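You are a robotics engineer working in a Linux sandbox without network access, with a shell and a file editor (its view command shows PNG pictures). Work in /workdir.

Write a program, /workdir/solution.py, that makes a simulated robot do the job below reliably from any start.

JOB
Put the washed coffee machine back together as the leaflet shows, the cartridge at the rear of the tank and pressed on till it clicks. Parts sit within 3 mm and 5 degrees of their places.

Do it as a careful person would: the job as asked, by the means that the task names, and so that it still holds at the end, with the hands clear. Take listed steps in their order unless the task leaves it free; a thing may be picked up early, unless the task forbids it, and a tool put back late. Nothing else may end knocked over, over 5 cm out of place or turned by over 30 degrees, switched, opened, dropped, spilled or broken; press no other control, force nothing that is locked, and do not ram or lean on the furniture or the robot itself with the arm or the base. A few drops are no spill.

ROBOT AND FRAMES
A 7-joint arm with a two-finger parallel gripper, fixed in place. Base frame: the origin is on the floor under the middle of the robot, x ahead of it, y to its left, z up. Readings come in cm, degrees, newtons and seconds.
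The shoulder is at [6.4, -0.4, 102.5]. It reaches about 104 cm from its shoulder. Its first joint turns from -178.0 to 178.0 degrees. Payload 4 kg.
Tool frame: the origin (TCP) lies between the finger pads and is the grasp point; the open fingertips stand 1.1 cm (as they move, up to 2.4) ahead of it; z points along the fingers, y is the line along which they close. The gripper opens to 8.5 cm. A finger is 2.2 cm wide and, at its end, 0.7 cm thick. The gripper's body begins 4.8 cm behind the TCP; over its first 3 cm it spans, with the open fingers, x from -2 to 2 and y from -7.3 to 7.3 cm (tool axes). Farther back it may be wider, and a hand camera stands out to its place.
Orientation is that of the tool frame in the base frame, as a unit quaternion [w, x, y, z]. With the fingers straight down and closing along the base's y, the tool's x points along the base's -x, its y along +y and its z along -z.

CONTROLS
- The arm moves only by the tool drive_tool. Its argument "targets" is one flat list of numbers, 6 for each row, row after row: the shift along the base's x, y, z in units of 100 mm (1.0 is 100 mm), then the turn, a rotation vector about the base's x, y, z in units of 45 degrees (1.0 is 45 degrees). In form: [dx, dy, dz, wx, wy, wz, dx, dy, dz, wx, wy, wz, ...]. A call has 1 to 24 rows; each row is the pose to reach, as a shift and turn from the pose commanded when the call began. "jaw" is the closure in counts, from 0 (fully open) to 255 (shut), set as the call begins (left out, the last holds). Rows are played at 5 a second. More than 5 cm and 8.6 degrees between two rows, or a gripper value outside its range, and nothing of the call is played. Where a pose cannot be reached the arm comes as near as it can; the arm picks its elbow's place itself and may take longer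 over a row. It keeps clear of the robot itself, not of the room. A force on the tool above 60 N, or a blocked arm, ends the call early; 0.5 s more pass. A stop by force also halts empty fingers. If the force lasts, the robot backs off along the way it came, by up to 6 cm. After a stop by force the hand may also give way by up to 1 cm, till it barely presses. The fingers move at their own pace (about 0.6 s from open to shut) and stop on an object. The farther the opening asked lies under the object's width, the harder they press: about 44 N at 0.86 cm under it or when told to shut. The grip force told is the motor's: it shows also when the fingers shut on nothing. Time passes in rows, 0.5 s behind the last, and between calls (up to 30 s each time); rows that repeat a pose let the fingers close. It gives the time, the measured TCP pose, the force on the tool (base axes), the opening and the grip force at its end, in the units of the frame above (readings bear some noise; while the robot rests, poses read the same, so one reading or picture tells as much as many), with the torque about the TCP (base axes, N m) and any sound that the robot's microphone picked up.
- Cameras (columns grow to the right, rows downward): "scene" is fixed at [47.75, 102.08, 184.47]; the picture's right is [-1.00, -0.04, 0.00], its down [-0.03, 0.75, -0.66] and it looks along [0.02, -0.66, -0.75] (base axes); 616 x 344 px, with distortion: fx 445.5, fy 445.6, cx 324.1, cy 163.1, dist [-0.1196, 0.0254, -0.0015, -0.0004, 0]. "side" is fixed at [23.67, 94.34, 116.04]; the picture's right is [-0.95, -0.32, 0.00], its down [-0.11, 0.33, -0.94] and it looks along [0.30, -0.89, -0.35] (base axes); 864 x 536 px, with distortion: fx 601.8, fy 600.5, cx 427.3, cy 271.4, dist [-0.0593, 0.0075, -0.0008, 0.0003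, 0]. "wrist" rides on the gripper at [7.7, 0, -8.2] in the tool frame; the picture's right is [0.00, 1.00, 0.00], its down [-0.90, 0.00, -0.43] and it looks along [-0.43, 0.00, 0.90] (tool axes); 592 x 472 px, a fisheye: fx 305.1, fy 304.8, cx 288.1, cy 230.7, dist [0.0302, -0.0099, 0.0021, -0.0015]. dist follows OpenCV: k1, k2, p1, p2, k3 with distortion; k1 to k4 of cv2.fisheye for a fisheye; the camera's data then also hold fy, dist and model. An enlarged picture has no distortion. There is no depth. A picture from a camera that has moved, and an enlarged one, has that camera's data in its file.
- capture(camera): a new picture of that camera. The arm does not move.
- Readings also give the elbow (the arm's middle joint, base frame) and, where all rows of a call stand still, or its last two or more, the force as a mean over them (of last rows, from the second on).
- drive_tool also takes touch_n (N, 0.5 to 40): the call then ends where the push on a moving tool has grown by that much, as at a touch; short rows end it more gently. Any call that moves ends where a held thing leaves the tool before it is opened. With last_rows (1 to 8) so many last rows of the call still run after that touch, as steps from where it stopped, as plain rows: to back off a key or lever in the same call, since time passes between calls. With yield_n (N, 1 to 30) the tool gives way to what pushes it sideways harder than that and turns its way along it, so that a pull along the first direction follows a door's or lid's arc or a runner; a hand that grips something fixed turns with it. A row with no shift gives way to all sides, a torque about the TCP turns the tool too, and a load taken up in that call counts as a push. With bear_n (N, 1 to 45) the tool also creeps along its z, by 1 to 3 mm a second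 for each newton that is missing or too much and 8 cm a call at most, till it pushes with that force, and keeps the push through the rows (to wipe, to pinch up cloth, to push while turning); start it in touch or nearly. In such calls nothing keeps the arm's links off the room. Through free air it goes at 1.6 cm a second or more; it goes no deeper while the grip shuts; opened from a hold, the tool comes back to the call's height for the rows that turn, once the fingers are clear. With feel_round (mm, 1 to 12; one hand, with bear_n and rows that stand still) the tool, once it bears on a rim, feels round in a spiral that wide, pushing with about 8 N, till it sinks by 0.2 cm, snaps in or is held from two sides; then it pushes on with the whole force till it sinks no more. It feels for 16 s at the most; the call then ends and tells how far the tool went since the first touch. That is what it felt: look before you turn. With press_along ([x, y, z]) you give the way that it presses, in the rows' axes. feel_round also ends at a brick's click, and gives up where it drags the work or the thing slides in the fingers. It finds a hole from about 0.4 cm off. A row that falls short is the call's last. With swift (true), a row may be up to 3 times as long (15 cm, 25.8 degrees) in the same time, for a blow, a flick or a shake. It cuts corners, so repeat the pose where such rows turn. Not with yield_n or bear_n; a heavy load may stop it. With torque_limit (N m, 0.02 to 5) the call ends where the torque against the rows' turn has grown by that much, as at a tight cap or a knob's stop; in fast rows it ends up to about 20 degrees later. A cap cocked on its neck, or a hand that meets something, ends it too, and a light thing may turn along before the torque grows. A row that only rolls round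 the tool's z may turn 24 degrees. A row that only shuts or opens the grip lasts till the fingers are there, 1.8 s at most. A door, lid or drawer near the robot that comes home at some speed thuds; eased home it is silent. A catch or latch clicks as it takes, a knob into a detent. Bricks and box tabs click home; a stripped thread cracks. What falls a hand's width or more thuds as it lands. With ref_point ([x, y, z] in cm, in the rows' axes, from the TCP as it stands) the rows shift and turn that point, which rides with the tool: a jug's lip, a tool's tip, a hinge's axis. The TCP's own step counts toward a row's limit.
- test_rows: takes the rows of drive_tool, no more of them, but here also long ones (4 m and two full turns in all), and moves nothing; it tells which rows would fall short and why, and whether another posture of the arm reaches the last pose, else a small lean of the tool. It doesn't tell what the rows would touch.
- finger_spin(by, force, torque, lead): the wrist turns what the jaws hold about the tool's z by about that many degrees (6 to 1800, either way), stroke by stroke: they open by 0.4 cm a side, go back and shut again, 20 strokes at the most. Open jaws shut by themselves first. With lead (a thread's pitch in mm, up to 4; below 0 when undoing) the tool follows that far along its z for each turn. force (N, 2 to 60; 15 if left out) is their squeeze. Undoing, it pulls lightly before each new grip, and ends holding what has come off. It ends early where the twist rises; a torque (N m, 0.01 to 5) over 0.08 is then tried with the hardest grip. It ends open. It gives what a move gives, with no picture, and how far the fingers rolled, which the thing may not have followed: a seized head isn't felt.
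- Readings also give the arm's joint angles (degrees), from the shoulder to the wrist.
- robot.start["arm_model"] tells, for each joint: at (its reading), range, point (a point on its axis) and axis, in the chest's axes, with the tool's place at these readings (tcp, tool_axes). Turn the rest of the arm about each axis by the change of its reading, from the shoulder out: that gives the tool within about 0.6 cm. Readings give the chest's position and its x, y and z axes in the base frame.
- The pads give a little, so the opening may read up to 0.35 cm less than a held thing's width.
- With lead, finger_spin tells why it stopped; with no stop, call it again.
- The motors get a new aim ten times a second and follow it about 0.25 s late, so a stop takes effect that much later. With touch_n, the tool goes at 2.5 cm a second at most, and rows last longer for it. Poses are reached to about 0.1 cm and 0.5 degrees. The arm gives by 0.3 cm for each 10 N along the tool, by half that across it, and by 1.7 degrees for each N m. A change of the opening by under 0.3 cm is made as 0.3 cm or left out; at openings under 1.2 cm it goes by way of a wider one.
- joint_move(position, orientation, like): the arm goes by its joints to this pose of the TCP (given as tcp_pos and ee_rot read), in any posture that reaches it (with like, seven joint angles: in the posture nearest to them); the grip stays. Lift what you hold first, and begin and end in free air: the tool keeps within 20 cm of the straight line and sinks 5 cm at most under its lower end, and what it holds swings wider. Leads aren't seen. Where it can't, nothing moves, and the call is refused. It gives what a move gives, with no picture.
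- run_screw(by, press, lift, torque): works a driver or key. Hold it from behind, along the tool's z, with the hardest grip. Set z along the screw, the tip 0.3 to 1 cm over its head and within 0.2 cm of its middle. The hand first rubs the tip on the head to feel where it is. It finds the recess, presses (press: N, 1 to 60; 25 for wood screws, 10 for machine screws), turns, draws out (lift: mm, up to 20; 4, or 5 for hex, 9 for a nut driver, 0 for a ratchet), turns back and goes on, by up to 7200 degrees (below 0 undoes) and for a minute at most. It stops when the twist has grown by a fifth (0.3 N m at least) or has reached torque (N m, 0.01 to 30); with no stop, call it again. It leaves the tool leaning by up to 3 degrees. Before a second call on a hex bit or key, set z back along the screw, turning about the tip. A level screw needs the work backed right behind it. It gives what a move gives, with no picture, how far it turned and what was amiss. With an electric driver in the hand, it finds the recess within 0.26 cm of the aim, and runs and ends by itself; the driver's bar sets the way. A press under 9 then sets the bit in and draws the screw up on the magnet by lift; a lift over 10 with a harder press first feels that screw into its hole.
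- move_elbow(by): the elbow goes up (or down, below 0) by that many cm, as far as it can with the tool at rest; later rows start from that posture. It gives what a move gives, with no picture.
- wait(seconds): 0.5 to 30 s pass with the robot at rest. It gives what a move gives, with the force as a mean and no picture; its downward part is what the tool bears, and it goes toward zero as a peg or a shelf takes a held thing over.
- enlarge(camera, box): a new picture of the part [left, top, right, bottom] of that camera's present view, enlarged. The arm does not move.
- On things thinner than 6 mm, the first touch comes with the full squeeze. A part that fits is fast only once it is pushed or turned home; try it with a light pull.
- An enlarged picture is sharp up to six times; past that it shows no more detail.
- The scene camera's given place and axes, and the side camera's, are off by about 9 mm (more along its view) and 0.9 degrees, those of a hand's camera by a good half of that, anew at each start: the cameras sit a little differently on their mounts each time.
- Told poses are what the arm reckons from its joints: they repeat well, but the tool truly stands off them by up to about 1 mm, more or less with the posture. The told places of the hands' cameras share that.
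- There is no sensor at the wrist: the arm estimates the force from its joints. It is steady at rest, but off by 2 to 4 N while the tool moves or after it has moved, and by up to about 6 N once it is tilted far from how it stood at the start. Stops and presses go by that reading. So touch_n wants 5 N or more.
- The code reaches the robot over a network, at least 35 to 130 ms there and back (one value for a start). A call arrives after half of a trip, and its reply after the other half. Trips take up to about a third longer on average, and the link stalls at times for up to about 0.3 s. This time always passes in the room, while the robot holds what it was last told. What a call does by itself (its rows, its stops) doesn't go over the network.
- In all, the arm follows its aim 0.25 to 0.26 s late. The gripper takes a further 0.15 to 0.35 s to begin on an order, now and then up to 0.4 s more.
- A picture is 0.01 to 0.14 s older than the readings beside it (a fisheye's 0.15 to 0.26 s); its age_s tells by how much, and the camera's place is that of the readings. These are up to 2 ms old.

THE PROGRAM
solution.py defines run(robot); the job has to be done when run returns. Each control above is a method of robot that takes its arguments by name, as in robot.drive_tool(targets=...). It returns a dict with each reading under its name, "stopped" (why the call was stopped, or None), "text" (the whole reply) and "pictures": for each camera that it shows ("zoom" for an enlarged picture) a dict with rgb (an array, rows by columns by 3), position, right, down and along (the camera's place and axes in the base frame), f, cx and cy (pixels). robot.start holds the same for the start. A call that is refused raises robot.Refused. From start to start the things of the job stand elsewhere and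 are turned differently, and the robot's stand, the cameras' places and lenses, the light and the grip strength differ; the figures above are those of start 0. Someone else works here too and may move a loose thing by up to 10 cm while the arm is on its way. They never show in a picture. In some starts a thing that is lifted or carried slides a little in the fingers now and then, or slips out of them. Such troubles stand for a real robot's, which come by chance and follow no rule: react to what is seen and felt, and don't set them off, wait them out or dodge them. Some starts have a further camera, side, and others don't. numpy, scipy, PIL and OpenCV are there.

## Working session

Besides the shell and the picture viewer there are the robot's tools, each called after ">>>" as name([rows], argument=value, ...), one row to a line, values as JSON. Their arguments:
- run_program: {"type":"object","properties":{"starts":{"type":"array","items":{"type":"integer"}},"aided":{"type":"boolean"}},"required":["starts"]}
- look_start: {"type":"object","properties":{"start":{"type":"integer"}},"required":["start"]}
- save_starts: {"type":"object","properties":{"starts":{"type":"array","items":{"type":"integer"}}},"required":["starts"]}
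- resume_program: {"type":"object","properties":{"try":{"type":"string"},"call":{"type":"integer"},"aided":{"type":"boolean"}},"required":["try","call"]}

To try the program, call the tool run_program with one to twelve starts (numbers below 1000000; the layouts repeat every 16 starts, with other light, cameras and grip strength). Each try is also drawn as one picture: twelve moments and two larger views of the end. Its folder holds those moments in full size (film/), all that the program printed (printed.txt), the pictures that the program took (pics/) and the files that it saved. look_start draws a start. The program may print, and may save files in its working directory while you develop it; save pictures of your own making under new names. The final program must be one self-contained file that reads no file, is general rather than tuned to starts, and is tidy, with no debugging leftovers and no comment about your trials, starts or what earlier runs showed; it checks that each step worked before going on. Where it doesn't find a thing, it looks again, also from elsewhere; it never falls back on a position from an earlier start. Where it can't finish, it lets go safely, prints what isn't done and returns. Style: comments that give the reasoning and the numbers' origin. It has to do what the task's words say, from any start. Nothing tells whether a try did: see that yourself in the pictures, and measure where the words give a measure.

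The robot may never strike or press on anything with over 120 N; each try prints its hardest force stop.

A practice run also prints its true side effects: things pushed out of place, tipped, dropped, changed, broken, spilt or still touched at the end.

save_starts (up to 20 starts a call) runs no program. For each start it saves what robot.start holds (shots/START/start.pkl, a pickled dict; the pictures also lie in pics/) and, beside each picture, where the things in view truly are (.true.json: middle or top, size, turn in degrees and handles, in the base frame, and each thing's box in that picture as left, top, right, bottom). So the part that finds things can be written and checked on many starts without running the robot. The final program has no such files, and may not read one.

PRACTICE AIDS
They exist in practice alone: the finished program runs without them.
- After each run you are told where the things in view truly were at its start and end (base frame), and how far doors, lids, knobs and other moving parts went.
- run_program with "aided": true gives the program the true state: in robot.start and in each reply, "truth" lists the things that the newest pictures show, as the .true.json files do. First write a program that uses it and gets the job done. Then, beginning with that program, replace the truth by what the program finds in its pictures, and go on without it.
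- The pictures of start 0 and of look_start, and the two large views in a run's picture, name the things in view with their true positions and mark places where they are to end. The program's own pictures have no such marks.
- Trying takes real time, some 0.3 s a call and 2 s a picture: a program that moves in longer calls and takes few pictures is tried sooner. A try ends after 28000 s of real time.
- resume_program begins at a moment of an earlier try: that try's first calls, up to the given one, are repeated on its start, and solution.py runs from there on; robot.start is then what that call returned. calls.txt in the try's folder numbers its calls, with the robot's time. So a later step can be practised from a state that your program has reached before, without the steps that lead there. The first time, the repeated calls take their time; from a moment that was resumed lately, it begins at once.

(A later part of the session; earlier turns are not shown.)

```bash
cd /workdir && cat src/f_plan.py src/g_look.py
```

```text
from e_scene import *


# ----------------------------------------------------------------------------------------
# Choosing grips. A part has to be held in a way that suits both where it lies and where it is
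# to go. Where there is none, it is set down on the way and taken again.
# ----------------------------------------------------------------------------------------
# The open fingers stand this far off each side of a part: three times the camera's usual error.
# Where room is short, as in the machine, less has to do.
GAP, TIGHT_GAP = 0.5, 0.3
# The hand comes in along its fingers from this far, where the camera sees past their tips.
APPROACH = 6.0
# How far the fingertips pass a site, how far it is off the pads' middle line, and the cost of that.
BITES = [(2.0, 0, 0), (1.3, 0, 0.1), (0.8, 0, 0.3), (0.5, 0, 0.7),
         (0.8, 0.5, 0.7), (0.8, -0.5, 0.7), (0.45, 0.6, 1.3), (0.45, -0.6, 1.3), (0.35, 0.8, 2.0), (0.35, -0.8, 2.0)]
# Setting a part down and taking it again costs as much as a poor grip.
REGRIP = 3.0


def opened(width, gap=GAP):
    return min(round(width + 2 * gap, 1), FULL_OPENING)


def hands(openings):
    """The hand's balls for each of these openings."""
    return np.array([hand_balls(round(float(opening), 1)) for opening in openings])


@functools.lru_cache(maxsize=None)
def grips(name):
    """All the ways to hold a part: tool poses in its frame, their widths and their costs."""
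    part, found = PARTS[name], []
    for site in part.sites:
        z = unit(np.cross(site.across, np.cross(-Z if abs(site.across[2]) < 0.9 else X, site.across)))
        poses, costs = zip(*[(frame(site.point, np.cross(y, z), y, z) @ turn(Y, lean)
                              @ shift(side, 0, bite - fingertip(site.width)), site.cost + cost)
                             for y in (site.across, -site.across) for lean in range(0, 360, 10)
                             for bite, side, cost in BITES])
        poses, costs = np.array(poses), np.array(costs)
        # Nothing but the pads may touch the part, neither on the way in nor while they shut.
        for opening, back in [(site.width + 0.4, 0)] + [(opened(site.width), back) for back in (0, 1.5, 3, APPROACH)]:
            balls = placed(poses @ shift(0, 0, -back), hand_balls(round(opening, 1)))
            free = gaps_to(part.model, np.eye(4), balls, 0.3).min(-1) > (0.25 if back else 0.1)
            poses, costs = poses[free], costs[free]
        found.append((poses, np.full(len(poses), site.width), costs))
    return [np.concatenate(column) for column in zip(*found)]


class Station:
    """A place for a part, in its `base` or on the table; it comes in straight down by `depth`.
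    `cost` holds what each grip (a column) costs there in each way that the hand may stand (a
    row). At first that is only the strain on the arm; `check` adds the nearness of other things."""

    def __init__(self, planner, pose, base=None, depth=0.0):
        self.planner, self.pose, self.base, self.depth = planner, pose, base, depth
        self.approach, self.gap = (APPROACH / 2, TIGHT_GAP) if base == 'machine' else (APPROACH, planner.gap)
        falls = np.arange(0, planner.part.fall + 0.1, 0.5) if base else [0]
        self.ways = [(shift(0, 0, fall) @ pose @ likeness, roll, fall)
                     for likeness in planner.part.likenesses() for roll in planner.rolls for fall in falls]
        self.seated = np.array([fall == 0 for _, _, fall in self.ways])
        tools = np.array([self.tool(way, slice(None)) for way in range(len(self.ways))])
        _, _, up = np.moveaxis(tools[..., 2, :3], -1, 0)
        tips = tools[..., 2, 3] + up * fingertip(planner.widths) - 1.1 * np.abs(tools[..., 2, 0])
        likely = (up < 0.1) & (tips > planner.scene.height + 0.1)
        tools, arm = tools[likely], planner.arm
        self.cost = np.full(likely.shape, np.inf, np.float32)
        # An upright hand sees and feels best.
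        self.cost[likely] = (np.max([arm.strain(poses) for poses in (tools, *self.ends(tools))], 0)
                             + (angle_between(tools[:, :3, 2], -Z) / 60) ** 2)
        self.cost += np.array([[(roll / 6) ** 2 + 0.7 * fall] for _, roll, fall in self.ways])
        self.checked = ~np.isfinite(self.cost).any(0)

    def tool(self, way, grip):
        pose, roll, _ = self.ways[way]
        return pose @ self.planner.grips[grip] @ shift(0, 0, 1.5) @ turn(X, roll) @ shift(0, 0, -1.5)

    def ends(self, tools):
        """Where the hand is, clear of the station, without the part and with it."""
        return tools @ shift(0, 0, -self.approach), shift(0, 0, self.depth + 1.2) @ tools

    def check(self, chosen):
        planner = self.planner
        ways, columns = np.nonzero(np.isfinite(self.cost[:, chosen]))
        columns = chosen[columns]
        tools = np.array([self.tool(way, grip) for way, grip in zip(ways, columns)])
        shut, wide = hands(planner.widths[columns]), hands(opened(w, self.gap) for w in planner.widths[columns])
        back, above = self.ends(tools)
        gaps = np.full(len(tools), 1.5)
        for poses, balls in ((tools, wide), (tools, shut), (tools @ shift(0, 0, -2), wide), (back, wide),
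                             (shift(0, 0, self.depth / 2) @ tools, shut), (above, shut)):
            free = gaps > 0.2
            # The table is flat and its height is known well, so the hand may go nearer to it.
            gaps[free] = np.minimum(gaps[free], planner.scene.clearance(
                arm_balls(planner.arm, poses[free], balls[free]), [planner.name], 1.5, table_spare=0.6))
        self.cost[ways, columns] += np.where(gaps > 0.2, 2 * (1 - gaps / 1.5) ** 2, np.inf)
        self.checked[chosen] = True


class Planner:
    """Finds the cheapest way to get a part to its seat, from where it lies or, with `held` (the
    tool's pose in its frame, and the width), from the hand."""

    def __init__(self, arm, scene, name, held=None):
        self.arm, self.scene, self.name, self.part, self.held = arm, scene, name, PARTS[name], held
        self.grips, self.widths, self.costs = grips(name)
        self.block = scene.poses.get('block')
        if held:
            self.grips, self.widths, self.costs = (
                np.concatenate([[own], rest]) for own, rest in zip((*held, 0), grips(name)))

    def next_step(self, seat, to_seat=True):
        """The station that the hand goes to next, the part's pose and the tool's there, and the
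        grip's width. Without `to_seat` a held part is set down in any case."""
        # Rolling the hand about its x gains reach, but the part has to tip as it is taken or let go.
        for self.gap, self.rolls in ((GAP, [0]), (TIGHT_GAP, [0]), (GAP, [0, -7, 7, -14, 14])):
            start = None if self.held else self.present()
            goal = Station(self, seat, 'machine', self.part.depth)
            best = self.cheapest(start, goal, []) if to_seat else (np.inf, None)
            if best[0] > 2.5 * REGRIP:
                best = min(best, self.cheapest(start, goal, self.stopovers(), to_seat), key=lambda plan: plan[0])
            if np.isfinite(best[0]):
                self.total, self.path = best
                station, grip = self.path[0]
                way = np.where(station.seated | bool(self.held), station.cost[:, grip], np.inf).argmin()
                return station, station.ways[way][0], station.tool(way, grip), self.widths[grip], self.grips[grip]
        raise Trouble(f'no grip gets the {self.name} to its place')

    def present(self):
        base = self.scene.bases.get(self.name)
        return Station(self, self.scene.poses[self.name], base, {'machine': self.part.depth, 'block': BLOCK_DEPTH}.get(base, 0))

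    def stopovers(self):
        """Free places on the table in easy reach, and the holes in the block that suit the part."""
        scene, part = self.scene, self.part
        x, y = np.meshgrid(np.arange(-46, 47, 2.0), np.arange(-28, 15, 2.0))
        spots = apply(scene.table, np.column_stack([x.ravel(), y.ravel(), np.ones(x.size)]))
        radius = np.linalg.norm(spots[:, :2] - self.arm.shoulder[:2], axis=1)
        room = np.full(len(spots), 14.0)
        for model, pose in scene.bodies(without=[self.name]):
            room = np.minimum(room, gaps_to(model, pose, np.column_stack([spots, 0 * radius]), 14))
        merit = np.where(room > np.linalg.norm(part.model.half[:2]) + 2.5, room - np.abs(radius - 50) / 3, -np.inf)
        stations = []
        for _ in range(4):
            if not np.isfinite(merit.max()):
                break
            spot = spots[merit.argmax()] - Z
            for rest in part.rests[:part.steady]:
                turns = part.turns if abs(rest[2, 2]) > 0.99 else 1
                if room[merit.argmax()] > np.abs(apply(rest, part.model.points)[:, :2]).max() + 2.5:
                    stations += [Station(self, shift(spot) @ turn(Z, yaw) @ rest)
                                 for yaw in (np.arange(0, 360 / turns, 45) if turns else [0])]
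            merit[np.linalg.norm(spots - spot, axis=1) < 12] = -np.inf
        if self.name in BLOCK_HOLES and 'block' in scene.poses:
            stations += [Station(self, scene.poses['block'] @ BLOCK_HOLES[self.name] @ turn(Z, yaw), 'block', BLOCK_DEPTH)
                         for yaw in (range(0, 360, 30) if part.turns else [0])]
        return stations

    def cheapest(self, start, goal, stopovers, to_seat=True):
        """The cost and the (station, grip) steps of the best plan with up to two stopovers. Plans
        are made on what is known, and what they rely on is then checked, till one holds."""
        stations = [goal, *stopovers] + [start] * (not self.held)
        first = np.where(np.arange(len(self.grips)) == 0, 0, np.inf)

        def rows(station):
            # Unchecked grips are expected to cost a little more, or all would be checked in turn.
            return np.array([station.cost.min(0), station.cost[station.seated].min(0)]) + 0.7 * ~station.checked

        put, take = table = np.stack([rows(station) for station in stations], 1)
        between = slice(1, 1 + len(stopovers))
        while True:
            # onward[n][s, g]: the cost from bringing the part to station s in grip g, with n stopovers left.
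            onward = []
            left = np.r_[0, np.full(len(stopovers), np.inf)]
            for _ in range(3):
                onward.append(put[:len(left)] + self.costs + left[:, None])
                left[1:] = REGRIP + (take[between] + onward[-1].min(0)).min(1)
            if not to_seat:
                onward[-1][0] = np.inf
            path, through = [], []
            here, taking = start, (first if self.held else take[-1])
            total = np.min(taking + onward[-1].min(0))
            if not np.isfinite(total):
                return np.inf, None
            for ahead in onward[::-1]:
                costs = taking + ahead
                index, grip = np.unravel_index(costs.argmin(), costs.shape)
                for station in filter(None, (here, stations[index])):
                    path.append((station, grip))
                    through.append(costs[index])
                here, taking = stations[index], take[index]
                if here is goal:
                    break
            if all(station.checked[grip] for station, grip in path):
                return total, path
            for (station, grip), costs in zip(path, through):
                if not station.checked[grip]:
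                    order = np.argsort(costs)
                    station.check(order[~station.checked[order] & np.isfinite(costs[order])][:16])
                    table[:, stations.index(station)] = rows(station)
from f_plan import *


# ----------------------------------------------------------------------------------------
# Looking about.
# ----------------------------------------------------------------------------------------
# A thing that is there has 0.6 to 0.9 of its edges borne out and half its surface or more in
# its colour; a wrong guess stays under one of these.
SURE, SEEN, COLOURED = 0.58, 0.45, 0.4
# A push that has grown by this much (N) on the way down means that something is in the way.
BUMP = 12.0


def upright(model, pose):
    """A level frame under a body's middle, to turn it about."""
    return shift(*apply(pose, model.middle)[:2], apply(pose, model.points)[:, 2].min())


def offset(model, a, b, turns=1):
    """How far apart two poses of a model are: its middle (cm) and its turn (degrees)."""
    angle = np.linalg.norm(rotvec(a @ inv(b))) if turns else angle_between(a[:3, 2], b[:3, 2])
    return np.linalg.norm(apply(a, model.middle) - apply(b, model.middle)), angle


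class Lookout:
    """Carries the hand about, and keeps the scene true to what the wrist camera shows."""

    def __init__(self, robot):
        self.arm = Arm(robot)
        pictures = robot.start['pictures']
        self.scene = Scene(find_table([pictures['scene'], pictures['wrist']], self.arm.pose[:3, 3]))
        self.camera = Camera(robot, self.arm.pose, self.scene.table)
        # The part in the hand, the tool's pose in its frame, and the width it is held by.
        self.held, self.grip, self.width = None, None, None
        # Things that have to be looked for, each with the point where it was last.
        self.lost = {}
        # For each part, its poses in the frames of the holders that it may have slipped into.
        self.holders = {name: {} for name in PARTS}

    # ------------------------------------------------------------------ getting about
    def balls(self, opening=None):
        balls = hand_balls(round(opening or self.arm.opening, 1))
        if self.held:
            points = apply(inv(self.grip), PARTS[self.held].model.surface(200)[0])
            balls = np.concatenate([balls, np.column_stack([points, np.full(len(points), 0.1)])])
        return balls

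    def in_hand(self):
        return [(PARTS[self.held].model, self.arm.pose @ inv(self.grip))] if self.held else []

    def feel_held(self):
        """Notices by the fingers' opening that the part has slipped out."""
        if self.held and self.arm.opening < max(self.width - 0.6, 0.08):
            (model, pose), name = self.in_hand()[0], self.held
            self.held, self.lost[name] = None, apply(pose, model.middle)
            raise Trouble(f'the {name} has slipped out of the fingers')

    def travel(self, goal, opening=None, watch=()):
        """Goes up, over and, by feel, down to a pose. Before it goes down it sets the fingers and
        checks that the things in `watch` are still in their places."""
        arm, may_rise = self.arm, True
        # The arm picks its elbow's place as it rises, so the swing is worked out again up there.
        for rises_left in range(4, -1, -1):
            up, angles, down = route(arm, self.scene, goal, self.balls(), self.balls(opening), may_rise and rises_left)
            may_rise = arm.play(paced(up)) if len(up) > 1 else arm.swing(angles, down[0])
            self.feel_held()
            if arm.stopped or not (may_rise or len(up) > 1):
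                self.doubt_all()
                raise Trouble(f'the arm was stopped on its way: {arm.stopped or "out of reach"}')
            if len(up) == 1:
                break
        if opening:
            arm.open_to(opening)
        if watch:
            self.confirm(watch)
        if not arm.play([*paced(down), goal] if len(down) > 1 else [goal], touch_n=BUMP):
            self.feel_held()
            arm.glide(shift(0, 0, 2) @ arm.pose)
            self.doubt_all()
            raise Trouble('the hand met something on its way down')
        self.feel_held()

    def doubt_all(self):
        """Marks the things near the hand as lost."""
        for name, pose in self.scene.poses.items():
            if name not in self.scene.bases and np.linalg.norm((pose - self.arm.pose)[:2, 3]) < 25:
                self.lose(name)

    def view(self, middle, radius):
        return self.camera.view(self.arm.pose, self.arm.opening, middle, radius)

    def look_from(self, target, distance, radius, cost):
        """A view of a target from the best place at that distance; `cost` rates poses and lines of sight."""
        opening = None if self.held else FULL_OPENING
        for distance in distance + np.arange(0, 25, 6):
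            poses, strain, sights = viewpoints(self.arm, self.scene, self.camera, target, distance, self.balls(opening))
            around = placed(poses, self.balls(opening))
            low = np.max(self.scene.safe_height(around) - around @ [0, 0, 1, -1], -1, initial=0)
            if len(poses):
                best = np.argmin(strain + cost(poses, sights) + low)
                self.travel(poses[best], opening if self.arm.opening < 8 else None)
                return self.view(target, radius)
        raise Trouble('there is no place to look from')

    def look_down(self, target, distance, radius):
        return self.look_from(target, distance, radius, lambda poses, sights: angle_between(sights, -Z) / 20)

    def look_round(self, target, distance, radius, count):
        """Views from sides, and with turns of the hand, that differ as much as they can."""
        views = []

        def sameness(poses, sights):
            cost = angle_between(sights, -Z) / 40
            if views:
                sides = np.min([angle_between(sights, target - view.pose[:3, 3]) for view in views], 0)
                turns = np.min([angle_between(poses[:, :3, 1], view.tool[:3, 1]) for view in views], 0)
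                cost = cost - 2.5 * (np.minimum(sides / 40, 1) + np.minimum(turns / 70, 1))
            return cost

        for _ in range(count):
            views.append(self.look_from(target, distance, radius, sameness))
        return views

    def sweep(self, depth=-9):
        """Five views along the table, that far behind its middle line, and one towards its back."""
        table = self.scene.table
        start = np.sign(apply(inv(table), self.arm.pose[:3, 3])[0] or 1)
        shots = [((start * x, depth, 0), 54, 28, -Z) for x in (44, 22, 0, -22, -44)] + [((5, 15, 8), 62, 45, (0, 0.6, -0.8))]
        return [self.look_from(apply(table, target), distance, radius, lambda poses, sights: (
            angle_between(sights, table[:3, :3] @ way) / 12 + angle_between(poses[:, :3, 1], table[:3, 0]) / 40))
            for target, distance, radius, way in shots]

    # ------------------------------------------------------------------ finding things
    def guess(self, name, pose=None, loose=1.0):
        """A thing, with what is in it, as it may have moved on the table or in its holder."""
        scene, model = self.scene, PARTS[name].model
        known = scene.poses.get(name, pose)
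        pose = known if pose is None else pose
        bodies = [(model, pose)] + [(body, pose @ inv(known) @ place) for body, place in scene.bodies(scene.group(name)[1:])]
        if scene.bases.get(name) == 'block':
            return Guess(bodies, [0.3, 0.3, 0.02, 4, 4, 20], shift(apply(pose, 1.4 * Z)))
        if name in scene.bases:
            return Guess(bodies, loose * np.array([0.4, 0.4, 0.3, 3, 3, 4]), upright(model, pose))
        # The scoop may lie with its bowl on the block's foot, 0.4 cm up.
        tilt = [0.25, 3, 3] if name == 'scoop' else [0, 0, 0]
        return Guess(bodies, [loose, loose, *tilt, 8 * loose], upright(model, pose))

    def others(self, name):
        """The bodies that may hide a thing."""
        groups = [part for thing in (name, *self.lost) for part in self.scene.group(thing)]
        return self.scene.bodies(without=groups) + self.in_hand()

    def proof(self, views, guess, others):
        """How much speaks for a fitted guess: 0 unless a view has most of it, and its edges and
        colour are there; else the more, the more of its edges are."""
        model, pose = guess.bodies[0]
        points = apply(pose, model.surface(60)[0])
        if (guess.support < SURE or max(view.shows(points).mean() for view in views) < 0.6
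                or colour_support(views, guess.bodies[0], others + guess.bodies[1:]) < COLOURED):
            return 0
        return (guess.support - SEEN) * np.sqrt(guess.count)

    def find(self, name, views, around, radius, rests):
        """Searches the views for a thing on the table, and enters it in the scene if it is there."""
        scene, part, others = self.scene, PARTS[name], self.others(name)
        model, tried, most, best = part.model, [], 0, None
        for rough in search(views, part, rests, around, radius, scene.table):
            points = apply(rough, model.surface(60)[0])
            if any(np.less(offset(model, rough, other, part.turns), (1.2, 15)).all() for other in tried) or any(
                    np.mean(body.distance(apply(inv(place), points)) < 0) > 0.2 for body, place in others):
                continue
            # The block's ends differ only by what stands in it.
            for pose in rough @ (part.likenesses() if scene.group(name)[1:] else np.eye(4)[None]):
                guess = self.guess(name, pose)
                # A fit that is half way there is given more steps.
                for _ in range(3):
                    before = guess.support
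                    fit(views, [guess], others, max(0.9, model.reach / 18))
                    if not max(0.33, before + 0.03) < guess.support < 0.7:
                        break
                proof = self.proof(views, guess, others)
                if proof > most:
                    most, best = proof, guess.pose
            tried += [rough, guess.pose]
            if len(tried) >= (8 if most else 24):
                break
        if most:
            scene.move(name, best @ inv(scene.poses.setdefault(name, best)))
            self.lost.pop(name, None)
        return bool(most)

    def find_in_holder(self, name, views):
        """Checks whether a part is in a place that it was taken from or was being put into."""
        scene = self.scene
        for base, place in self.holders[name].items():
            scene.poses[name], scene.bases[name] = scene.poses[base] @ place, base
            guess, others = self.guess(name), self.others(name)
            fit(views, [guess], others, 0.5)
            if self.proof(views, guess, others):
                scene.poses[name] = guess.pose
                del self.lost[name]
                return True
            scene.remove(name)
        return False

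    def tell_ends(self, name):
        """Looks at the mark of a part whose ends are much alike, and turns its pose round if need be:
        the tank's white spigot is lighter than its floor, the outlet's nozzle redder than its socket."""
        model, pose = self.scene.bodies([name])[0]
        channel, clear = {'white': (0, 0.15), 'red': (1, 0.1)}[PARTS[name].mark]
        points, face = model.surface(4000)
        marked = np.flatnonzero(model.colours[face] == PARTS[name].mark)
        points, face = points[marked], face[marked]
        flip = shift(model.middle) @ turn(Z, 180) @ shift(-model.middle)
        middle, distance, eyes = apply(pose, model.middle), 28, []

        def visible(eye, pose):
            local = apply(inv(pose), eye)
            seen = (model.normals[face] @ unit(local - points.mean(0)) > 0.2) & ~model.hides(local, points)
            for body, place in self.others(name):
                seen &= ~body.hides(apply(inv(place), eye), apply(inv(place) @ pose, points))
            return seen

        def hidden(poses, sights):
            ways, index = np.unique(np.round(sights, 2), axis=0, return_inverse=True)
            counts = np.array([min(visible(middle - distance * way, pose @ end).sum() for end in (np.eye(4), flip))
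                               for way in ways])
            again = sum(angle_between(sights, middle - eye) < 15 for eye in eyes)
            return 6 * (1 - counts / max(counts.max(), 1))[index] + 3 * again

        for _ in range(3):
            view = self.look_from(middle, distance, model.reach + 2, hidden)
            eyes.append(view.pose[:3, 3])
            self.refit(name, [view])
            tones_seen = []
            for end in (self.scene.poses[name], self.scene.poses[name] @ flip):
                spots = apply(end, points[visible(eyes[-1], end)])
                spots = spots[view.shows(spots)]
                tones_seen.append(sample(view.tone, view.pixels(spots)[None])[0, :, channel].mean() if len(spots) else np.nan)
            if abs(tones_seen[0] - tones_seen[1]) > clear:
                self.scene.poses[name] = self.scene.poses[name] @ (flip if tones_seen[0] < tones_seen[1] else np.eye(4))
                return
        raise Trouble(f"the ends of the {name} can't be told apart")

    def refit(self, name, views, spread=0.6):
        """Corrects a thing's pose by these views; tells how far it was off (cm)."""
        guess, before = self.guess(name), self.scene.poses[name]
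        fit(views, [guess], self.others(name), spread)
        if guess.support < SEEN:
            self.lose(name)
            raise Trouble(f'the {name} is not where it was')
        self.scene.move(name, guess.motion)
        far, angle = offset(PARTS[name].model, before, guess.pose, PARTS[name].turns)
        return far + np.radians(angle) * PARTS[name].model.reach

    def lose(self, name):
        """Marks a thing as lost, and for a part in a holder that one too."""
        scene = self.scene
        for thing in filter(None, (scene.bases.get(name), name)):
            self.lost[thing] = apply(scene.poses[thing], PARTS[thing].model.middle)

    def confirm(self, names):
        """Checks, from where the hand is, those of these things that it has well in view."""
        for name in dict.fromkeys(self.scene.bases.get(name, name) for name in names):
            model, pose = self.scene.bodies([name])[0]
            middle = apply(pose, model.middle)
            local = apply(inv(self.arm.pose @ self.camera.on_tool), middle)
            if angle_between(local, Z) < 40 and self.refit(name, [self.view(middle, model.reach + 3)], 0.8) > 1.2:
                raise Trouble(f'the {name} has been moved')

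    def survey(self):
        """Finds all the things, and with them how the camera sits on its mount."""
        scene, middle = self.scene, self.scene.table[:3, 3]
        views = self.sweep()
        for name in ('leaflet', 'machine'):
            if not self.find(name, views, middle, 70, PARTS[name].rests[:1]):
                self.lost[name] = middle
        self.find_lost()
        close = self.calibrate()
        # The pipe and the tube dry in the block, and are looked for as one with it.
        scene.poses.update(block=np.eye(4), pipe=BLOCK_HOLES['pipe'], tube=BLOCK_HOLES['tube'])
        scene.bases.update(pipe='block', tube='block')
        for name in ['block'] + [name for name in ORDER if name not in scene.bases]:
            if not self.find(name, views, middle, 70, PARTS[name].rests[:1]):
                self.lost[name] = middle
        # All the things together, seen from near and far, give the mount more exactly still.
        names = [name for name in scene.poses if name not in (*scene.bases, *self.lost)]
        guesses = [self.guess(name, loose=0.5) for name in names]
        fit(views + close, guesses, [], 0.25, calibrate=True)
        for name, guess in zip(names, guesses):
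            scene.move(name, guess.motion)
        scene.table[2, 3] = scene.poses['machine'][2, 3]
        edges = Guess([(TABLE_TOP, scene.table)], [2, 2, 0, 0, 0, 2], scene.table)
        fit(views, [edges], scene.bodies(), 2.0)
        if edges.support > SEEN:
            scene.table[:] = edges.pose

    def calibrate(self):
        """Fits the camera's mount to five views of the machine, and returns these."""
        scene = self.scene
        for _ in range(3):
            views = self.look_round(apply(scene.poses['machine'], 8 * Z), 36, 17, 5)
            guess = Guess(scene.bodies(['machine']), [1, 1, 0, 0, 0, 3], scene.poses['machine'])
            fit(views, [guess], [], 0.8, calibrate=True)
            # Had it been moved in between, no one pose would suit nearly all of its edges.
            if guess.support > 0.7:
                scene.table[2, 3] = guess.pose[2, 3]
                scene.poses['machine'] = guess.pose
                return views
            self.camera.mount = np.eye(4)
            self.lost['machine'] = guess.pose[:3, 3]
            self.find_lost()
        raise Trouble("the machine's pictures don't agree with each other")

    def find_lost(self):
        """Looks for each lost thing round its last place, from two sides, then all over the table."""
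        scene = self.scene
        while self.lost:
            name, around = next(iter(self.lost.items()))
            if name in scene.bases:
                around, base = scene.poses[name][:3, 3], scene.bases[name]
                self.holders[name][base] = inv(scene.poses[base]) @ scene.remove(name)
            around, rests = np.r_[around[:2], scene.height], PARTS[name].rests
            views = [self.look_down(around, 38 + PARTS[name].model.reach, 16 + PARTS[name].model.reach)]
            if self.find_in_holder(name, views) or self.find(name, views, around, 14, rests):
                continue
            views = self.look_round(around, 44, 24, 2)
            if self.find_in_holder(name, views) or self.find(name, views, around, 20, rests):
                continue
            if not any(self.find(name, self.sweep(depth), scene.table[:3, 3], 70, rests) for depth in (-14, 6)):
                del self.lost[name]
                scene.remove(name)
                if name != 'leaflet':
                    raise Missing(f'the {name} is nowhere to be seen')
```

```bash
cd /workdir && cat src/h_job.py; cat dev/spy.py dev/truthpose.py; cat dv lg build.py; ls dev
```

```text
from g_look import *


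# ----------------------------------------------------------------------------------------
# The job.
# ----------------------------------------------------------------------------------------
# The force reading is off by up to 4 N in motion, so a touch counts from this much (N) on.
TOUCH = 7.0
# Steps of a quarter centimetre (cm a row): the arm runs on by one and a quarter after a touch, 10 N.
CREEP = 0.25
# A part waits this far (cm) over the rim of its seat while the camera lines it up.
HOVER = 1.2


class Job(Lookout):
    def __init__(self, robot):
        super().__init__(robot)
        self.ends_told = set()

    # ------------------------------------------------------------------ seats
    def seat(self, name):
        """Where a part is to go: its place in the machine, moved as its carrier stands off its own."""
        poses, part = self.scene.poses, PARTS[name]
        pose = poses['machine'] @ part.seat
        if part.carrier not in self.scene.bases or self.scene.bases[part.carrier] != 'machine':
            return pose
        carrier = PARTS[part.carrier]
        entry = apply(part.seat, part.depth * Z)
        origin = apply(poses[part.carrier] @ inv(carrier.seat), entry) if carrier.turns else apply(
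            poses[part.carrier], (0, 0, entry[2] - carrier.seat[2, 3]))
        towards = poses[part.carrier if carrier.turns else 'machine'][:3, 0]
        if name == 'outlet arm':
            towards = apply(poses['basket lid'], 3.7 * Z) - origin
        return shift(*origin[:2], pose[2, 3]) @ turn(Z, heading(towards))

    def station_pose(self, name, station):
        if station.base == 'block':
            old = station.planner.block
            return self.scene.poses['block'] @ inv(old) @ station.pose
        return self.seat(name) if station.base else station.pose

    # ------------------------------------------------------------------ the part in the hand
    def refit_held(self, view):
        """Corrects how the part sits in the hand. The pads centre it between them; it can only
        slide along them and swing about the line along which they close. It is taken to have
        stayed about as it was, unless another start gives a clearly better fit."""
        (model, pose), pads = self.in_hand()[0], self.arm.pose @ shift(0, 0, fingertip(self.arm.opening) - 0.6)
        others = self.scene.bodies()
        best = Guess([(model, pose)], [0.05, 0.03, 0.05, 0.4, 1.5, 0.5], pads)
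        fit([view], [best], others, 0.15)
        for drop, swing in itertools.product((0, 0.6), (0, -8, 8, -18, 18)):
            start = shift(0, 0, -drop) @ pads @ turn(Y, swing) @ inv(pads) @ pose
            guess = Guess([(model, start)], [0.3, 0.05, 0.3, 1, 4, 1.5], pads)
            fit([view], [guess], others, 0.35)
            if guess.support > best.support + 0.05:
                best = guess
            if best.support > 0.65:
                break
        if best.support > 0.35:
            self.grip = inv(best.pose) @ self.arm.pose
        return best.support

    def look_at_held(self):
        model, pose = self.in_hand()[0]
        return self.refit_held(self.view(apply(pose, model.middle), model.reach + 1))

    # ------------------------------------------------------------------ taking and putting
    def take(self, name):
        arm, scene, model = self.arm, self.scene, PARTS[name].model
        station, pose, tool, width, grip = Planner(arm, scene, name).next_step(self.seat(name))
        aim = inv(scene.poses[name]) @ tool
        self.travel(tool @ shift(0, 0, -station.approach), opened(width, station.gap), [name, 'machine'])
        # It is looked at twice more on the way in, as it may be moved at any time.
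        for back in (2.5, 0):
            middle = apply(scene.poses[name], model.middle)
            if self.refit(name, [self.view(middle, model.reach + 1.5)], 0.5) > 1.0:
                raise Trouble(f'the {name} has been moved')
            goal = scene.poses[name] @ aim
            beside = goal @ shift(0, 0, (inv(goal) @ arm.pose)[2, 3])
            rows = [*paced(line(arm.pose, beside, 2), 0.4), *paced(line(beside, goal @ shift(0, 0, -back), 2), 0.45)]
            arm.play(rows + rows[-1:], touch_n=TOUCH)
            short = -(inv(goal) @ arm.pose)[2, 3] - back
            if short > 0.3:
                arm.glide(goal @ shift(0, 0, -station.approach))
                self.doubt_all()
                raise Trouble(f'the fingers met something {short:.1f} cm short of the {name}')
        arm.open_to(max(width - 1.2, 0))
        if not -0.45 < arm.opening - width < 0.35 or arm.opening < 0.08:
            felt = arm.opening
            self.let_go(width, station)
            self.lose(name)
            raise Trouble(f'the fingers shut to {felt:.1f} cm on the {name}, not to {width:.1f}')
        if station.base:
            self.holders[name][station.base] = inv(scene.poses[station.base]) @ scene.poses[name]
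        # The pads centre the part between them, but along them it stays where it was seen.
        miss = inv(goal) @ arm.pose
        scene.remove(name)
        self.held, self.width = name, arm.opening
        self.grip = grip @ shift(miss[:3, 3] * [1, 0, 1]) @ turn(Y, rotvec(miss)[1])
        arm.glide(shift(0, 0, station.depth + HOVER) @ arm.pose, 1.0)
        self.feel_held()
        self.look_at_held()

    def let_go(self, width, station):
        """Opens the fingers and draws them back along their length."""
        self.arm.open_to(opened(width, station.gap) + 0.1)
        self.held = None
        self.arm.glide(self.arm.pose @ shift(0, 0, -station.approach), 1.0)

    def put(self, name):
        arm, scene = self.arm, self.scene
        station, pose, tool, width, _ = Planner(arm, scene, name, (self.grip, self.width)).next_step(self.seat(name))
        fall = (pose - station.pose)[2, 3]
        likeness, roll = inv(station.pose) @ shift(0, 0, -fall) @ pose, inv(pose @ self.grip) @ tool

        def tool_at(height):
            return shift(0, 0, height) @ self.station_pose(name, station) @ likeness @ self.grip @ roll

        hover = station.depth + HOVER
        if station.base:
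            self.holders[name][station.base] = inv(scene.poses[station.base]) @ station.pose @ likeness
        self.travel(tool_at(hover), watch=[station.base or 'machine'])
        for _ in range(3):
            self.line_up(name, station)
            miss = inv(tool_at(hover)) @ arm.pose
            far, angle = np.linalg.norm(miss[:3, 3]), np.linalg.norm(rotvec(miss))
            if far > 2 or angle > 12:
                raise Trouble(f'the {name} is {far:.1f} cm and {angle:.0f} degrees off its line')
            arm.glide(tool_at(hover), 0.5)
            if far < 0.3 and angle < 1.5:
                break
        clicks = arm.clicks
        left = self.lower(name, station, tool_at, fall)
        if name == 'cartridge' and station.base == 'machine':
            self.press(clicks)
        self.let_go(width, station)
        scene.poses[name] = self.station_pose(name, station) @ likeness
        if station.base:
            scene.bases[name] = station.base
        if station.base == 'machine':
            self.inspect(name)

    def line_up(self, name, station):
        """Measures the part in the hand and what it is to go into, in one picture."""
        scene, part = self.scene, PARTS[name]
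        model, pose = self.in_hand()[0]
        entry = apply(self.station_pose(name, station), station.depth * Z)
        view = self.view((entry + apply(pose, model.middle)) / 2, max(model.reach + 2, 7))
        self.refit_held(view)
        if station.base:
            self.refit(station.base, [view], 0.35)
        if station.base == 'machine':
            for guide in {part.carrier, {'tank lid': 'pipe', 'outlet arm': 'basket lid'}.get(name)} & set(scene.bases):
                self.settle(guide, [view])

    def settle(self, name, views):
        """Measures where a seated part stands, within the play that its seat leaves it."""
        model, pose = self.scene.bodies([name])[0]
        seat = self.scene.poses['machine'] @ self.holders[name]['machine']
        if name == 'pipe':
            guess = Guess([(model, seat)], [0.05, 0.05, 0, 2, 2, 0], shift(apply(seat, Z)))
        else:
            guess = Guess([(model, seat)], [PARTS[name].play] * 2 + [0, 0, 0, 10 * PARTS[name].play], seat)
        fit(views, [guess], self.others(name), 0.3)
        if guess.support > SEEN:
            self.scene.poses[name] = guess.pose

    def lower(self, name, station, tool_at, fall):
        """Lowers the part by feel. Where it stops on a rim it is tried again a little to the side."""
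        arm, depth = self.arm, station.depth
        lead = np.zeros(3)
        if name == 'tank lid' and station.base == 'machine':
            # The pipe may lean by half a centimetre; the lid's hole fetches it and sets it upright.
            lead[:2] = (apply(self.scene.poses['pipe'], 11.7 * Z) - self.seat(name)[:3, 3])[:2]
        end = fall or -0.2
        heights = np.r_[np.arange((arm.pose - tool_at(0))[2, 3], end, -CREEP), end, end]
        arm.play([shift(lead * np.clip((height - 1.0) / 0.8, 0, 1)) @ tool_at(height) for height in heights], touch_n=TOUCH)
        for reach in (4, 7, None):
            self.feel_held()
            left = (arm.pose - tool_at(0))[2, 3]
            if left < fall + (1.0 if name == 'cartridge' else 0.25) or not station.base:
                return left
            if reach:
                arm.play([arm.pose] * 3, bear_n=9, feel_round=reach, press_along=[0, 0, -1])
        arm.glide(tool_at(depth + HOVER), 1.0)
        raise Trouble(f'the {name} stops {left:.1f} cm over its seat')

    def press(self, clicks):
        arm = self.arm
        for force in (15, 25, 35, 45):
            if arm.clicks > clicks:
                break
            arm.play([arm.pose] * 8, bear_n=force, press_along=[0, 0, -1])
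        arm.glide(shift(0, 0, 0.02 * max(arm.force[2], 0)) @ arm.pose)

    def inspect(self, name):
        model, pose = self.scene.bodies([name])[0]
        view = self.view(apply(pose, model.middle), model.reach + 2)
        guess = self.guess(name)
        fit([view], [guess], self.others(name), 0.3)
        self.settle(name, [view])
        return guess.support

    def assemble(self, name):
        troubles = 0
        while self.scene.bases.get(name) != 'machine':
            try:
                self.find_lost()
                if self.held:
                    self.put(name)
                    continue
                if PARTS[name].mark and name not in self.ends_told:
                    self.tell_ends(name)
                    self.ends_told.add(name)
                self.take(name)
            except Missing:
                raise
            except Trouble as trouble:
                print(f'{name}: {trouble}')
                troubles += 1
                if troubles > 5:
                    raise


def run(robot):
    job = Job(robot)
    job.survey()
    for name in ORDER:
        job.assemble(name)
import pickle, time as _time, traceback
np.set_printoptions(suppress=True, precision=2, linewidth=200)
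class Spy:
    def __init__(s, r):
        s.r = r; s.start = r.start; s.Refused = r.Refused; s.n = 0; s.t = r.start.get('time_s', 0)
        s.things = {t['name']: t for t in r.start.get('truth', []) or []}; s.fresh = set(); s.log = open('log.txt', 'w'); s.depth = 0
    def say(s, *a):
        print(f'[{s.n:4d} {s.t:6.1f}]', ' ' * s.depth + ' '.join(str(x) for x in a), file=s.log, flush=True)
    def __getattr__(s, k):
        f = getattr(s.r, k)
        def g(**kw):
            try: rep = f(**kw)
            except Exception as e:
                s.n += 1; s.say('REFUSED', k, e); raise
            s.n += 1; s.t = rep.get('time_s', s.t)
            if rep.get('truth') and k in ('enlarge', 'capture'):
                s.fresh = {t['name'] for t in rep['truth']}
                for t in rep['truth']: s.things[t['name']] = t
            if k != 'enlarge':
                o = {a: b for a, b in kw.items() if a not in ('targets', 'position', 'orientation', 'like')}
                snd = [(a, b) for a, b in rep.items() if 'sound' in a or 'hear' in a]
                s.say('.', k[:5], len(kw.get('targets', [])) // 6, o or '', np.array(rep['tcp_pos']), 'F', np.array(rep.get('mean force', rep['contact_force'])), 'w', rep['gripper_width'],
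                      'q', np.round(rep['joint angles']).astype(int), rep['stopped'] or '', snd or '')
                if 'click' in rep['text'] or 'thud' in rep['text'] or 'bear_n' in kw: s.say('TEXT', repr(rep['text']), list(rep))
            return rep
        return g
SPY = None; JOB = None; SHOTS = []
def errors(names):
    out = []
    tp = truth_poses([t for n, t in SPY.things.items() if n in SPY.fresh])
    for n in names:
        pose = JOB.in_hand()[0][1] if n == JOB.held else JOB.scene.poses.get(n)
        if pose is None or n not in tp or n in ('leaflet', 'block'): continue
        m = PARTS[n].model; t = [t for t in SPY.things.values() if TRUTH_NAMES.get(t['name']) == n][0]
        d = apply(pose, m.middle) - t['centre']; k = PARTS[n].turns
        yaw = (heading(pose[:3, 0]) - t['yaw'] + 180 / k) % (360 / k) - 180 / k if k else 0
        out.append(f"{n}: d{d} yaw {yaw:.1f} tilt {angle_between(pose[:3, 2], Z):.1f}/{t.get('tilt', 0)}")
    return '; '.join(out)
def state():
    return dict(poses={k: v.copy() for k, v in JOB.scene.poses.items()}, bases=dict(JOB.scene.bases), table=JOB.scene.table.copy(), mount=JOB.camera.mount.copy(), held=JOB.held, grip=JOB.grip,
                width=JOB.width, lost=dict(JOB.lost), n=SPY.n, t=SPY.t, tool=JOB.arm.pose, angles=JOB.arm.angles, opening=JOB.arm.opening,
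                extra={k: v for k, v in vars(JOB).items() if k not in ('arm', 'scene', 'camera', 'held', 'grip', 'width', 'lost')}, things=dict(SPY.things), fresh=set(SPY.fresh))
def traced(cls, name, after=None, keep=False):
    f = getattr(cls, name)
    def g(self, *a, **kw):
        SPY.say('>', name, *[x for x in a if isinstance(x, str)]); SPY.depth += 1; t = _time.process_time()
        if keep: SHOTS.append(dict(kind='state', what=name, args=[x for x in a if isinstance(x, str)], **state()))
        try: r = f(self, *a, **kw)
        except Exception as e:
            SPY.depth -= 1; SPY.say('<!', name, repr(e)); raise
        SPY.depth -= 1
        if after: SPY.say('<', name, after(self, r, *a), f'({_time.process_time() - t:.1f}s)')
        return r
    setattr(cls, name, g)
def describe(pl):
    out = []
    for st, g in pl.path:
        w = st.cost[:, g].argmin(); T = st.tool(w, g)
        out.append(f"{st.base or 't'}[{angle_between(T[:3,2],-Z):.0f}{'r%d'%st.ways[w][1] if st.ways[w][1] else ''}{'f%.1f'%st.ways[w][2] if st.ways[w][2] else ''} c{st.cost[w,g]:.1f}]")
    gs = [g for _, g in pl.path[::2]]
    return ' '.join(out) + ' grips ' + ' '.join(f'{apply(pl.grips[g],(0,0,fingertip(pl.widths[g])))}a{heading(pl.grips[g][:3,1]):.0f}w{pl.widths[g]:.1f}/c{pl.costs[g]:.1f}' for g in gs)
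_fit = fit
def fit(views, guesses, others, *a, **kw):
    before = [g.pose.copy() for g in guesses]
    _fit(views, guesses, others, *a, **kw)
    names = {id(p.model): n for n, p in PARTS.items()}
    for g, b in zip(guesses, before):
        m = g.bodies[0][0]
        SPY.say('fit', names.get(id(m)), f'sup {g.support:.2f} n {g.count} moved', apply(g.pose, m.middle) - apply(b, m.middle), rotvec(g.pose @ inv(b)))
_view = Camera.view
def view(self, *a):
    v = _view(self, *a)
    if SHOTS and 'after' not in SHOTS[-1]: pass
    SHOTS.append(dict(state(), kind='view', jpg=cv2.imencode('.png', v.rgb)[1], told=v.told, f=v.f, centre=v.centre))
    SPY.say('view', SPY.n); return v
Camera.view = view
_init = Job.__init__
def init(self, robot):
    global JOB
    JOB = self; _init(self, robot)
Job.__init__ = init
traced(Planner, 'next_step', lambda s, r, *a: describe(s))
traced(Job, 'survey', lambda s, r: 'mount ' + str(s.camera.mount[:3, 3]) + str(rotvec(s.camera.mount)) + f' h {s.scene.height:.2f} lost {list(s.lost)}')
for _n in ('take', 'put'): traced(Job, _n, lambda s, r, n: errors([n, 'machine']), True)
for _n in ('refit', 'line_up', 'inspect', 'tell_ends', 'find', 'find_in_holder', 'settle'): traced(Job, _n, lambda s, r, n, *a: f'{r} ' + errors(dict.fromkeys([n, PARTS[n].carrier] if s.held == n else [n])))
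traced(Job, 'refit_held', lambda s, r, *a: f'{r} ' + errors([s.held]))
for _n in ('lower', 'press'): traced(Job, _n, lambda s, r, *a: r)
for _n in ('travel', 'calibrate', 'let_go'): traced(Job, _n)
_run = run
def run(robot):
    global SPY
    SPY = Spy(robot)
    try:
        if 'RESUME' in globals():
            first = pickle.loads(RESUME); SPY.start = first['start']; st = first['state']; SPY.n = st['n']; SPY.things = st['things']
            def survey(self):
                self.arm.note(SPY.drive_tool(targets=[0.0] * 6)); self.scene.poses, self.scene.bases = st['poses'], st['bases']; self.scene.table[:] = st['table']; self.camera.mount = st['mount']
                self.held, self.grip, self.width, self.lost = st['held'], st['grip'], st['width'], st['lost']; vars(self).update(st['extra'])
            Job.survey = survey
        _run(SPY)
    except Exception:
        SPY.say(traceback.format_exc()); print(traceback.format_exc()[-700:])
    finally:
        if JOB is not None and hasattr(JOB, 'lost'): SHOTS.append(dict(kind='state', what='end', args=[], **state()))
        pickle.dump(dict(shots=SHOTS, start={k: v for k, v in SPY.start.items()}), open('shots.pkl', 'wb'))
        print('calls', SPY.n, 'time', SPY.t, 'cpu', round(_time.process_time()))
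TRUTH_NAMES = {'coffee machine': 'machine', 'water tank': 'tank', 'riser pipe': 'pipe', 'tank lid': 'tank lid', 'coffee jug': 'jug', 'jug lid': 'jug lid',
  'mixing tube': 'tube', 'basket bracket': 'bracket', 'filter basket': 'basket', 'mesh filter': 'mesh', 'basket lid': 'basket lid', 'outlet arm': 'outlet arm',
  'coffee scoop': 'scoop', 'filter cartridge': 'cartridge', 'drying block': 'block', 'leaflet': 'leaflet'}
def truth_poses(things):
    out = {}
    for t in things:
        n = TRUTH_NAMES.get(t['name'])
        if n is None: continue
        R = turn(Z, t['yaw'])
        if n == 'cartridge': R = R @ turn(Y, t['tilt'])
        if n == 'scoop': R = R @ turn(X, t['tilt'])
        out[n] = shift(t['centre']) @ R @ shift(-PARTS[n].model.middle)
    if 'block' not in out and 'tube' in out: out['block'] = out['tube'] @ shift(0, 0, -.4)
    return out
#!/bin/sh
cd /workdir && python3 build.py dev/truthpose.py dev/spy.py
#!/bin/sh
# lg RUN FROM TO [pattern to drop] : log lines between these calls
awk -v a=$2 -v b=$3 '{n=substr($0,2,4)+0; if (n>=a && n<=b) print}' /workdir/runs/$1*/log.txt | grep -Ev "${4:-^$}" | sed 's/stopped in row \([0-9]*\): the force on the tool changed.*/TOUCH@\1/; s/  */ /g' | cut -c1-${W:-190}
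"""python3 build.py [extra files]: joins src/[a-f]_*.py (and dev extras) into solution.py"""
import sys,glob,re
files=sorted(glob.glob('/workdir/src/[a-z]_*.py'))+sys.argv[1:]
out=[]
for f in files:
    s=open(f).read()
    s=re.sub(r'^from [a-z]_\w+ import \*\n+','',s,flags=re.M)
    out.append(s.strip('\n')+'\n')
open('/workdir/solution.py','w').write('\n\n'.join(out))
compile(open('/workdir/solution.py').read(),'solution.py','exec')
print(sum(o.count('\n') for o in out),'lines')
data.py
dims.py
errs.py
fit2.pkl
fit3.pkl
fit3.py
fitdims.py
grip_rect.py
inhand.py
leaf.py
ov.py
overlay0.py
resume.py
room.py
show.py
spy.py
t_col.py
t_dbg.py
t_find.py
t_fit.py
t_fk.py
t_leaf.py
t_leaf2.py
t_map.py
t_plan.py
t_search.py
t_table.py
t_tank.py
truthpose.py
util.py
x_survey.py
```

```bash
cd /workdir && cat dev/show.py dev/t_tank.py dev/errs.py; sed -n 1,60p dev/util.py; W=200 ./lg 012_start5 186 204 '\] +> |view|TEXT'
```

```text
"""show.py RUN n1 n2 ... : views (by call number) with the scene as believed just after them"""
from data import *
import argparse
ap=argparse.ArgumentParser(); ap.add_argument('run'); ap.add_argument('n',nargs='+'); ap.add_argument('-c',type=int,default=3); ap.add_argument('-s',type=int,default=500); ap.add_argument('-b',action='store_true'); ap.add_argument('-p',action='store_true')
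def loadrun(run):
    run=glob.glob(f'/workdir/runs/{run}*')[0] if not os.path.isdir(f'/workdir/runs/{run}') else f'/workdir/runs/{run}'
    return pickle.load(open(run+'/shots.pkl','rb'))
def getview(d,n):
    i=[k for k,s in enumerate(d['shots']) if s['kind']=='view' and s['n']==n][0]; s=d['shots'][i]; nx=d['shots'][min(i+1,len(d['shots'])-1)]
    cam=Cam(); cam.table=nx['table']; cam.mount=nx['mount']
    return mkview(dict(s,rgb=cv2.imdecode(s['jpg'],1)),cam),s,nx
def bodies_of(st,tool):
    b=[(PARTS[k].model,p) for k,p in st['poses'].items()]
    if st['held']: b.append((PARTS[st['held']].model,tool@inv(st['grip'])))
    return b
if __name__=='__main__':
    a=ap.parse_args(); d=loadrun(a.run); ns=[]
    for x in a.n:
        if '-' in x: lo,hi=map(int,x.split('-')); ns+=[s['n'] for s in d['shots'] if s['kind']=='view' and lo<=s['n']<=hi]
        else: ns.append(int(x))
    ims=[]
    for n in ns:
        v,s,nx=getview(d,n); st=s if a.b or nx['held']!=s['held'] else nx
        b=[x for x in bodies_of(st,v.tool) if v.nears(x)]
        im=draw(v,[] if a.p else b,size=a.s); cv2.putText(im,str(n),(5,20),0,.6,(255,255,0),2); ims.append(im)
    sheet(ims,min(a.c,len(ims)))
from show import *
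d=loadrun('011_start5'); m=PARTS['tank'].model
for n in (39,44,46,48,52,57):
    v,s,nx=getview(d,n); t=truth_poses(s['things'].values())['tank']
    for spread in (.12,.3,.6):
        g=Guess([(m,shift(.1,.1,0)@t)],[1,1,0,0,0,8] if n<52 else [.3,.3,.3,3,3,3],level(m,t)); fit([v],[g],[],spread)
        print(n,spread,round(g.support,2),g.count,(g.pose-t)[:3,3],rotvec(g.pose@inv(t)))
from show import *
d=loadrun(sys.argv[1])
for n in map(int,sys.argv[2:]):
    s=[s for s in d['shots'] if s['n']==n][0]; out=[]
    for k,t in s['things'].items():
        h=TRUTH_NAMES.get(k)
        if h in s['poses'] and (h in s['bases'] or h=='machine'): out.append(f"{h}{(apply(s['poses'][h],PARTS[h].model.middle)-t['centre']).round(2)}{'' if k in s['fresh'] else '?'}")
    print(n,' '.join(out))
import sys,json,glob; sys.path.insert(0,'/workdir/src')
from a_geometry import *
from PIL import Image
def loadpic(f):
    j=json.load(open(f.replace('.png','.json'))); j['rgb']=np.array(Image.open(f).convert('RGB')); j['file']=f; return j
def campose(j): return frame(j['position'],j['right'],j['down'],j['along'])
def truth(s):
    T={}
    for f in glob.glob(f'/workdir/shots/{s%16}/pics/*.true.json'):
        for t in json.load(open(f))['things']: T[t['name']]=t
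    return T
[ 186 383.0] . drive 4 [54.5 -3.34 98.82] F [-1.1 0.8 -0.1] w 8.05 q [ -2 27 3 82 -1 71 -85] 
[ 187 385.6] . joint 0 [ 62.55 -33.64 90.76] F [-1.1 0. 2.5] w 8.05 q [-31 56 0 43 0 82 -91] 
[ 188 387.6] . drive 5 {'jaw': 129} [ 62.56 -33.61 90.76] F [-1.14 0.12 2.38] w 4.25 q [-31 56 0 43 0 82 -91] 
[ 189 387.6] fit jug lid sup 0.87 n 442 moved [ 0.04 -0. -0. ] [ 0. -0. 1.02]
[ 189 387.6] < refit 0.03671464390980275 jug lid: d[0.09 0.13 0.04] yaw 0.0 tilt 0.0/0 (0.1s)
[ 190 391.4] . drive 4 {'touch_n': 12.0} [ 62.55 -33.54 83.79] F [-2.9 -0.7 2.6] w 4.25 q [-31 58 0 50 0 72 -91] 
[ 191 391.4] fit jug lid sup 0.84 n 553 moved [ 0. -0.01 -0. ] [ 0. -0. 0.49]
[ 191 391.4] < refit 0.009116803169881942 jug lid: d[0.1 0.12 0.04] yaw 0.0 tilt 0.0/0 (0.1s)
[ 192 394.5] . drive 12 {'touch_n': 7.0} [ 62.59 -33.56 80.32] F [-0.9 -0.7 2.1] w 4.25 q [-31 61 0 52 0 68 -89] 
[ 193 394.5] fit jug lid sup 0.82 n 485 moved [ 0.02 -0.02 0. ] [ 0. 0. -0.35]
[ 193 394.5] < refit 0.029177901150211488 jug lid: d[0.12 0.1 0.04] yaw 0.0 tilt 0.0/0 (0.1s)
[ 194 397.3] . drive 10 {'touch_n': 7.0} [ 62.62 -33.6 77.82] F [-1.6 -1.3 2.4] w 4.25 q [-32 62 -1 52 1 65 -90] 
[ 195 399.4] . drive 5 {'jaw': 195} [ 62.63 -33.61 77.86] F [-1.57 -1.26 2.66] w 3.2 q [-32 62 -1 52 1 65 -90] 
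[ 196 400.8] . drive 4 [ 62.63 -33.63 78.97] F [-1.3 -0.6 0. ] w 3.2 q [-32 62 -1 52 1 66 -90] 
[ 197 400.8] fit jug lid sup 0.82 n 486 moved [0.01 0.01 0.02] [-0.08 0.02 -0.03]
[ 197 400.8] fit jug lid sup 0.82 n 487 moved [0.01 0. 0.03] [-0.15 0.01 -0.25]
[ 197 400.8] < refit_held 0.8245055232663825 jug lid: d[0.14 0.08 0.07] yaw 0.0 tilt 0.1/0 (0.1s)
[ 197 400.8] < take jug lid: d[0.14 0.08 0.07] yaw 0.0 tilt 0.1/0; machine: d[-0.1 0.15 0.17] yaw -0.0 tilt 0.0/0 (1.6s)
[ 197 400.8] < next_step machine[0 c0.3] grips [0. 0. 1.44]a90w3.2/c0.0 (0.1s)
[ 198 403.3] . drive 7 [ 62.6 -33.56 101.5 ] F [-1.7 -1.7 0.5] w 3.2 q [-31 57 1 21 -1 102 -89] 
[ 199 413.3] . joint 0 [ 54.6 -3.32 101.48] F [-0.7 -2.7 0.8] w 3.2 q [-5 26 -1 79 1 75 93] 
[ 200 413.3] fit machine sup 0.55 n 928 moved [ 0.03 0.33 -0. ] [-0. 0. -0.1]
[ 200 413.3] < refit 0.3564774767176165 machine: d[-0.07 0.47 0.17] yaw -0.1 tilt 0.0/0 (0.2s)
[ 201 419.0] . drive 5 {'touch_n': 12.0} [54.58 -3.36 89.72] F [-1.6 -0.6 1.9] w 3.2 q [-5 32 -2 91 2 57 92] 
[ 202 419.0] fit jug lid sup 0.74 n 340 moved [ 0.13 0.27 -0.06] [ 0.09 -0.28 -0.02]
[ 202 419.0] fit jug lid sup 0.82 n 338 moved [0.14 0.33 0.01] [ 0.04 -0.17 -0.1 ]
[ 202 419.0] < refit_held 0.8193514859404761 jug lid: d[0.12 0.15 0.03] yaw 0.0 tilt 0.1/0 (0.1s)
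[ 202 419.0] fit machine sup 0.45 n 514 moved [ 0.06 0.6 -0. ] [-0. 0. 0.09]
[ 202 419.0] <! refit Trouble('the machine is not where it was')
[ 202 419.0] <! line_up Trouble('the machine is not where it was')
[ 202 419.0] <! put Trouble('the machine is not where it was')
[ 203 420.9] . drive 4 [ 54.6 -3.36 101.49] F [-1.3 -0.8 0.3] w 3.2 q [-5 26 -3 79 2 75 93] 
[ 204 425.9] . joint 0 [ 48.71 1.09 118.94] F [-0.6 0.4 -0.4] w 3.2 q [ 3 8 4 73 -3 88 11] 
```

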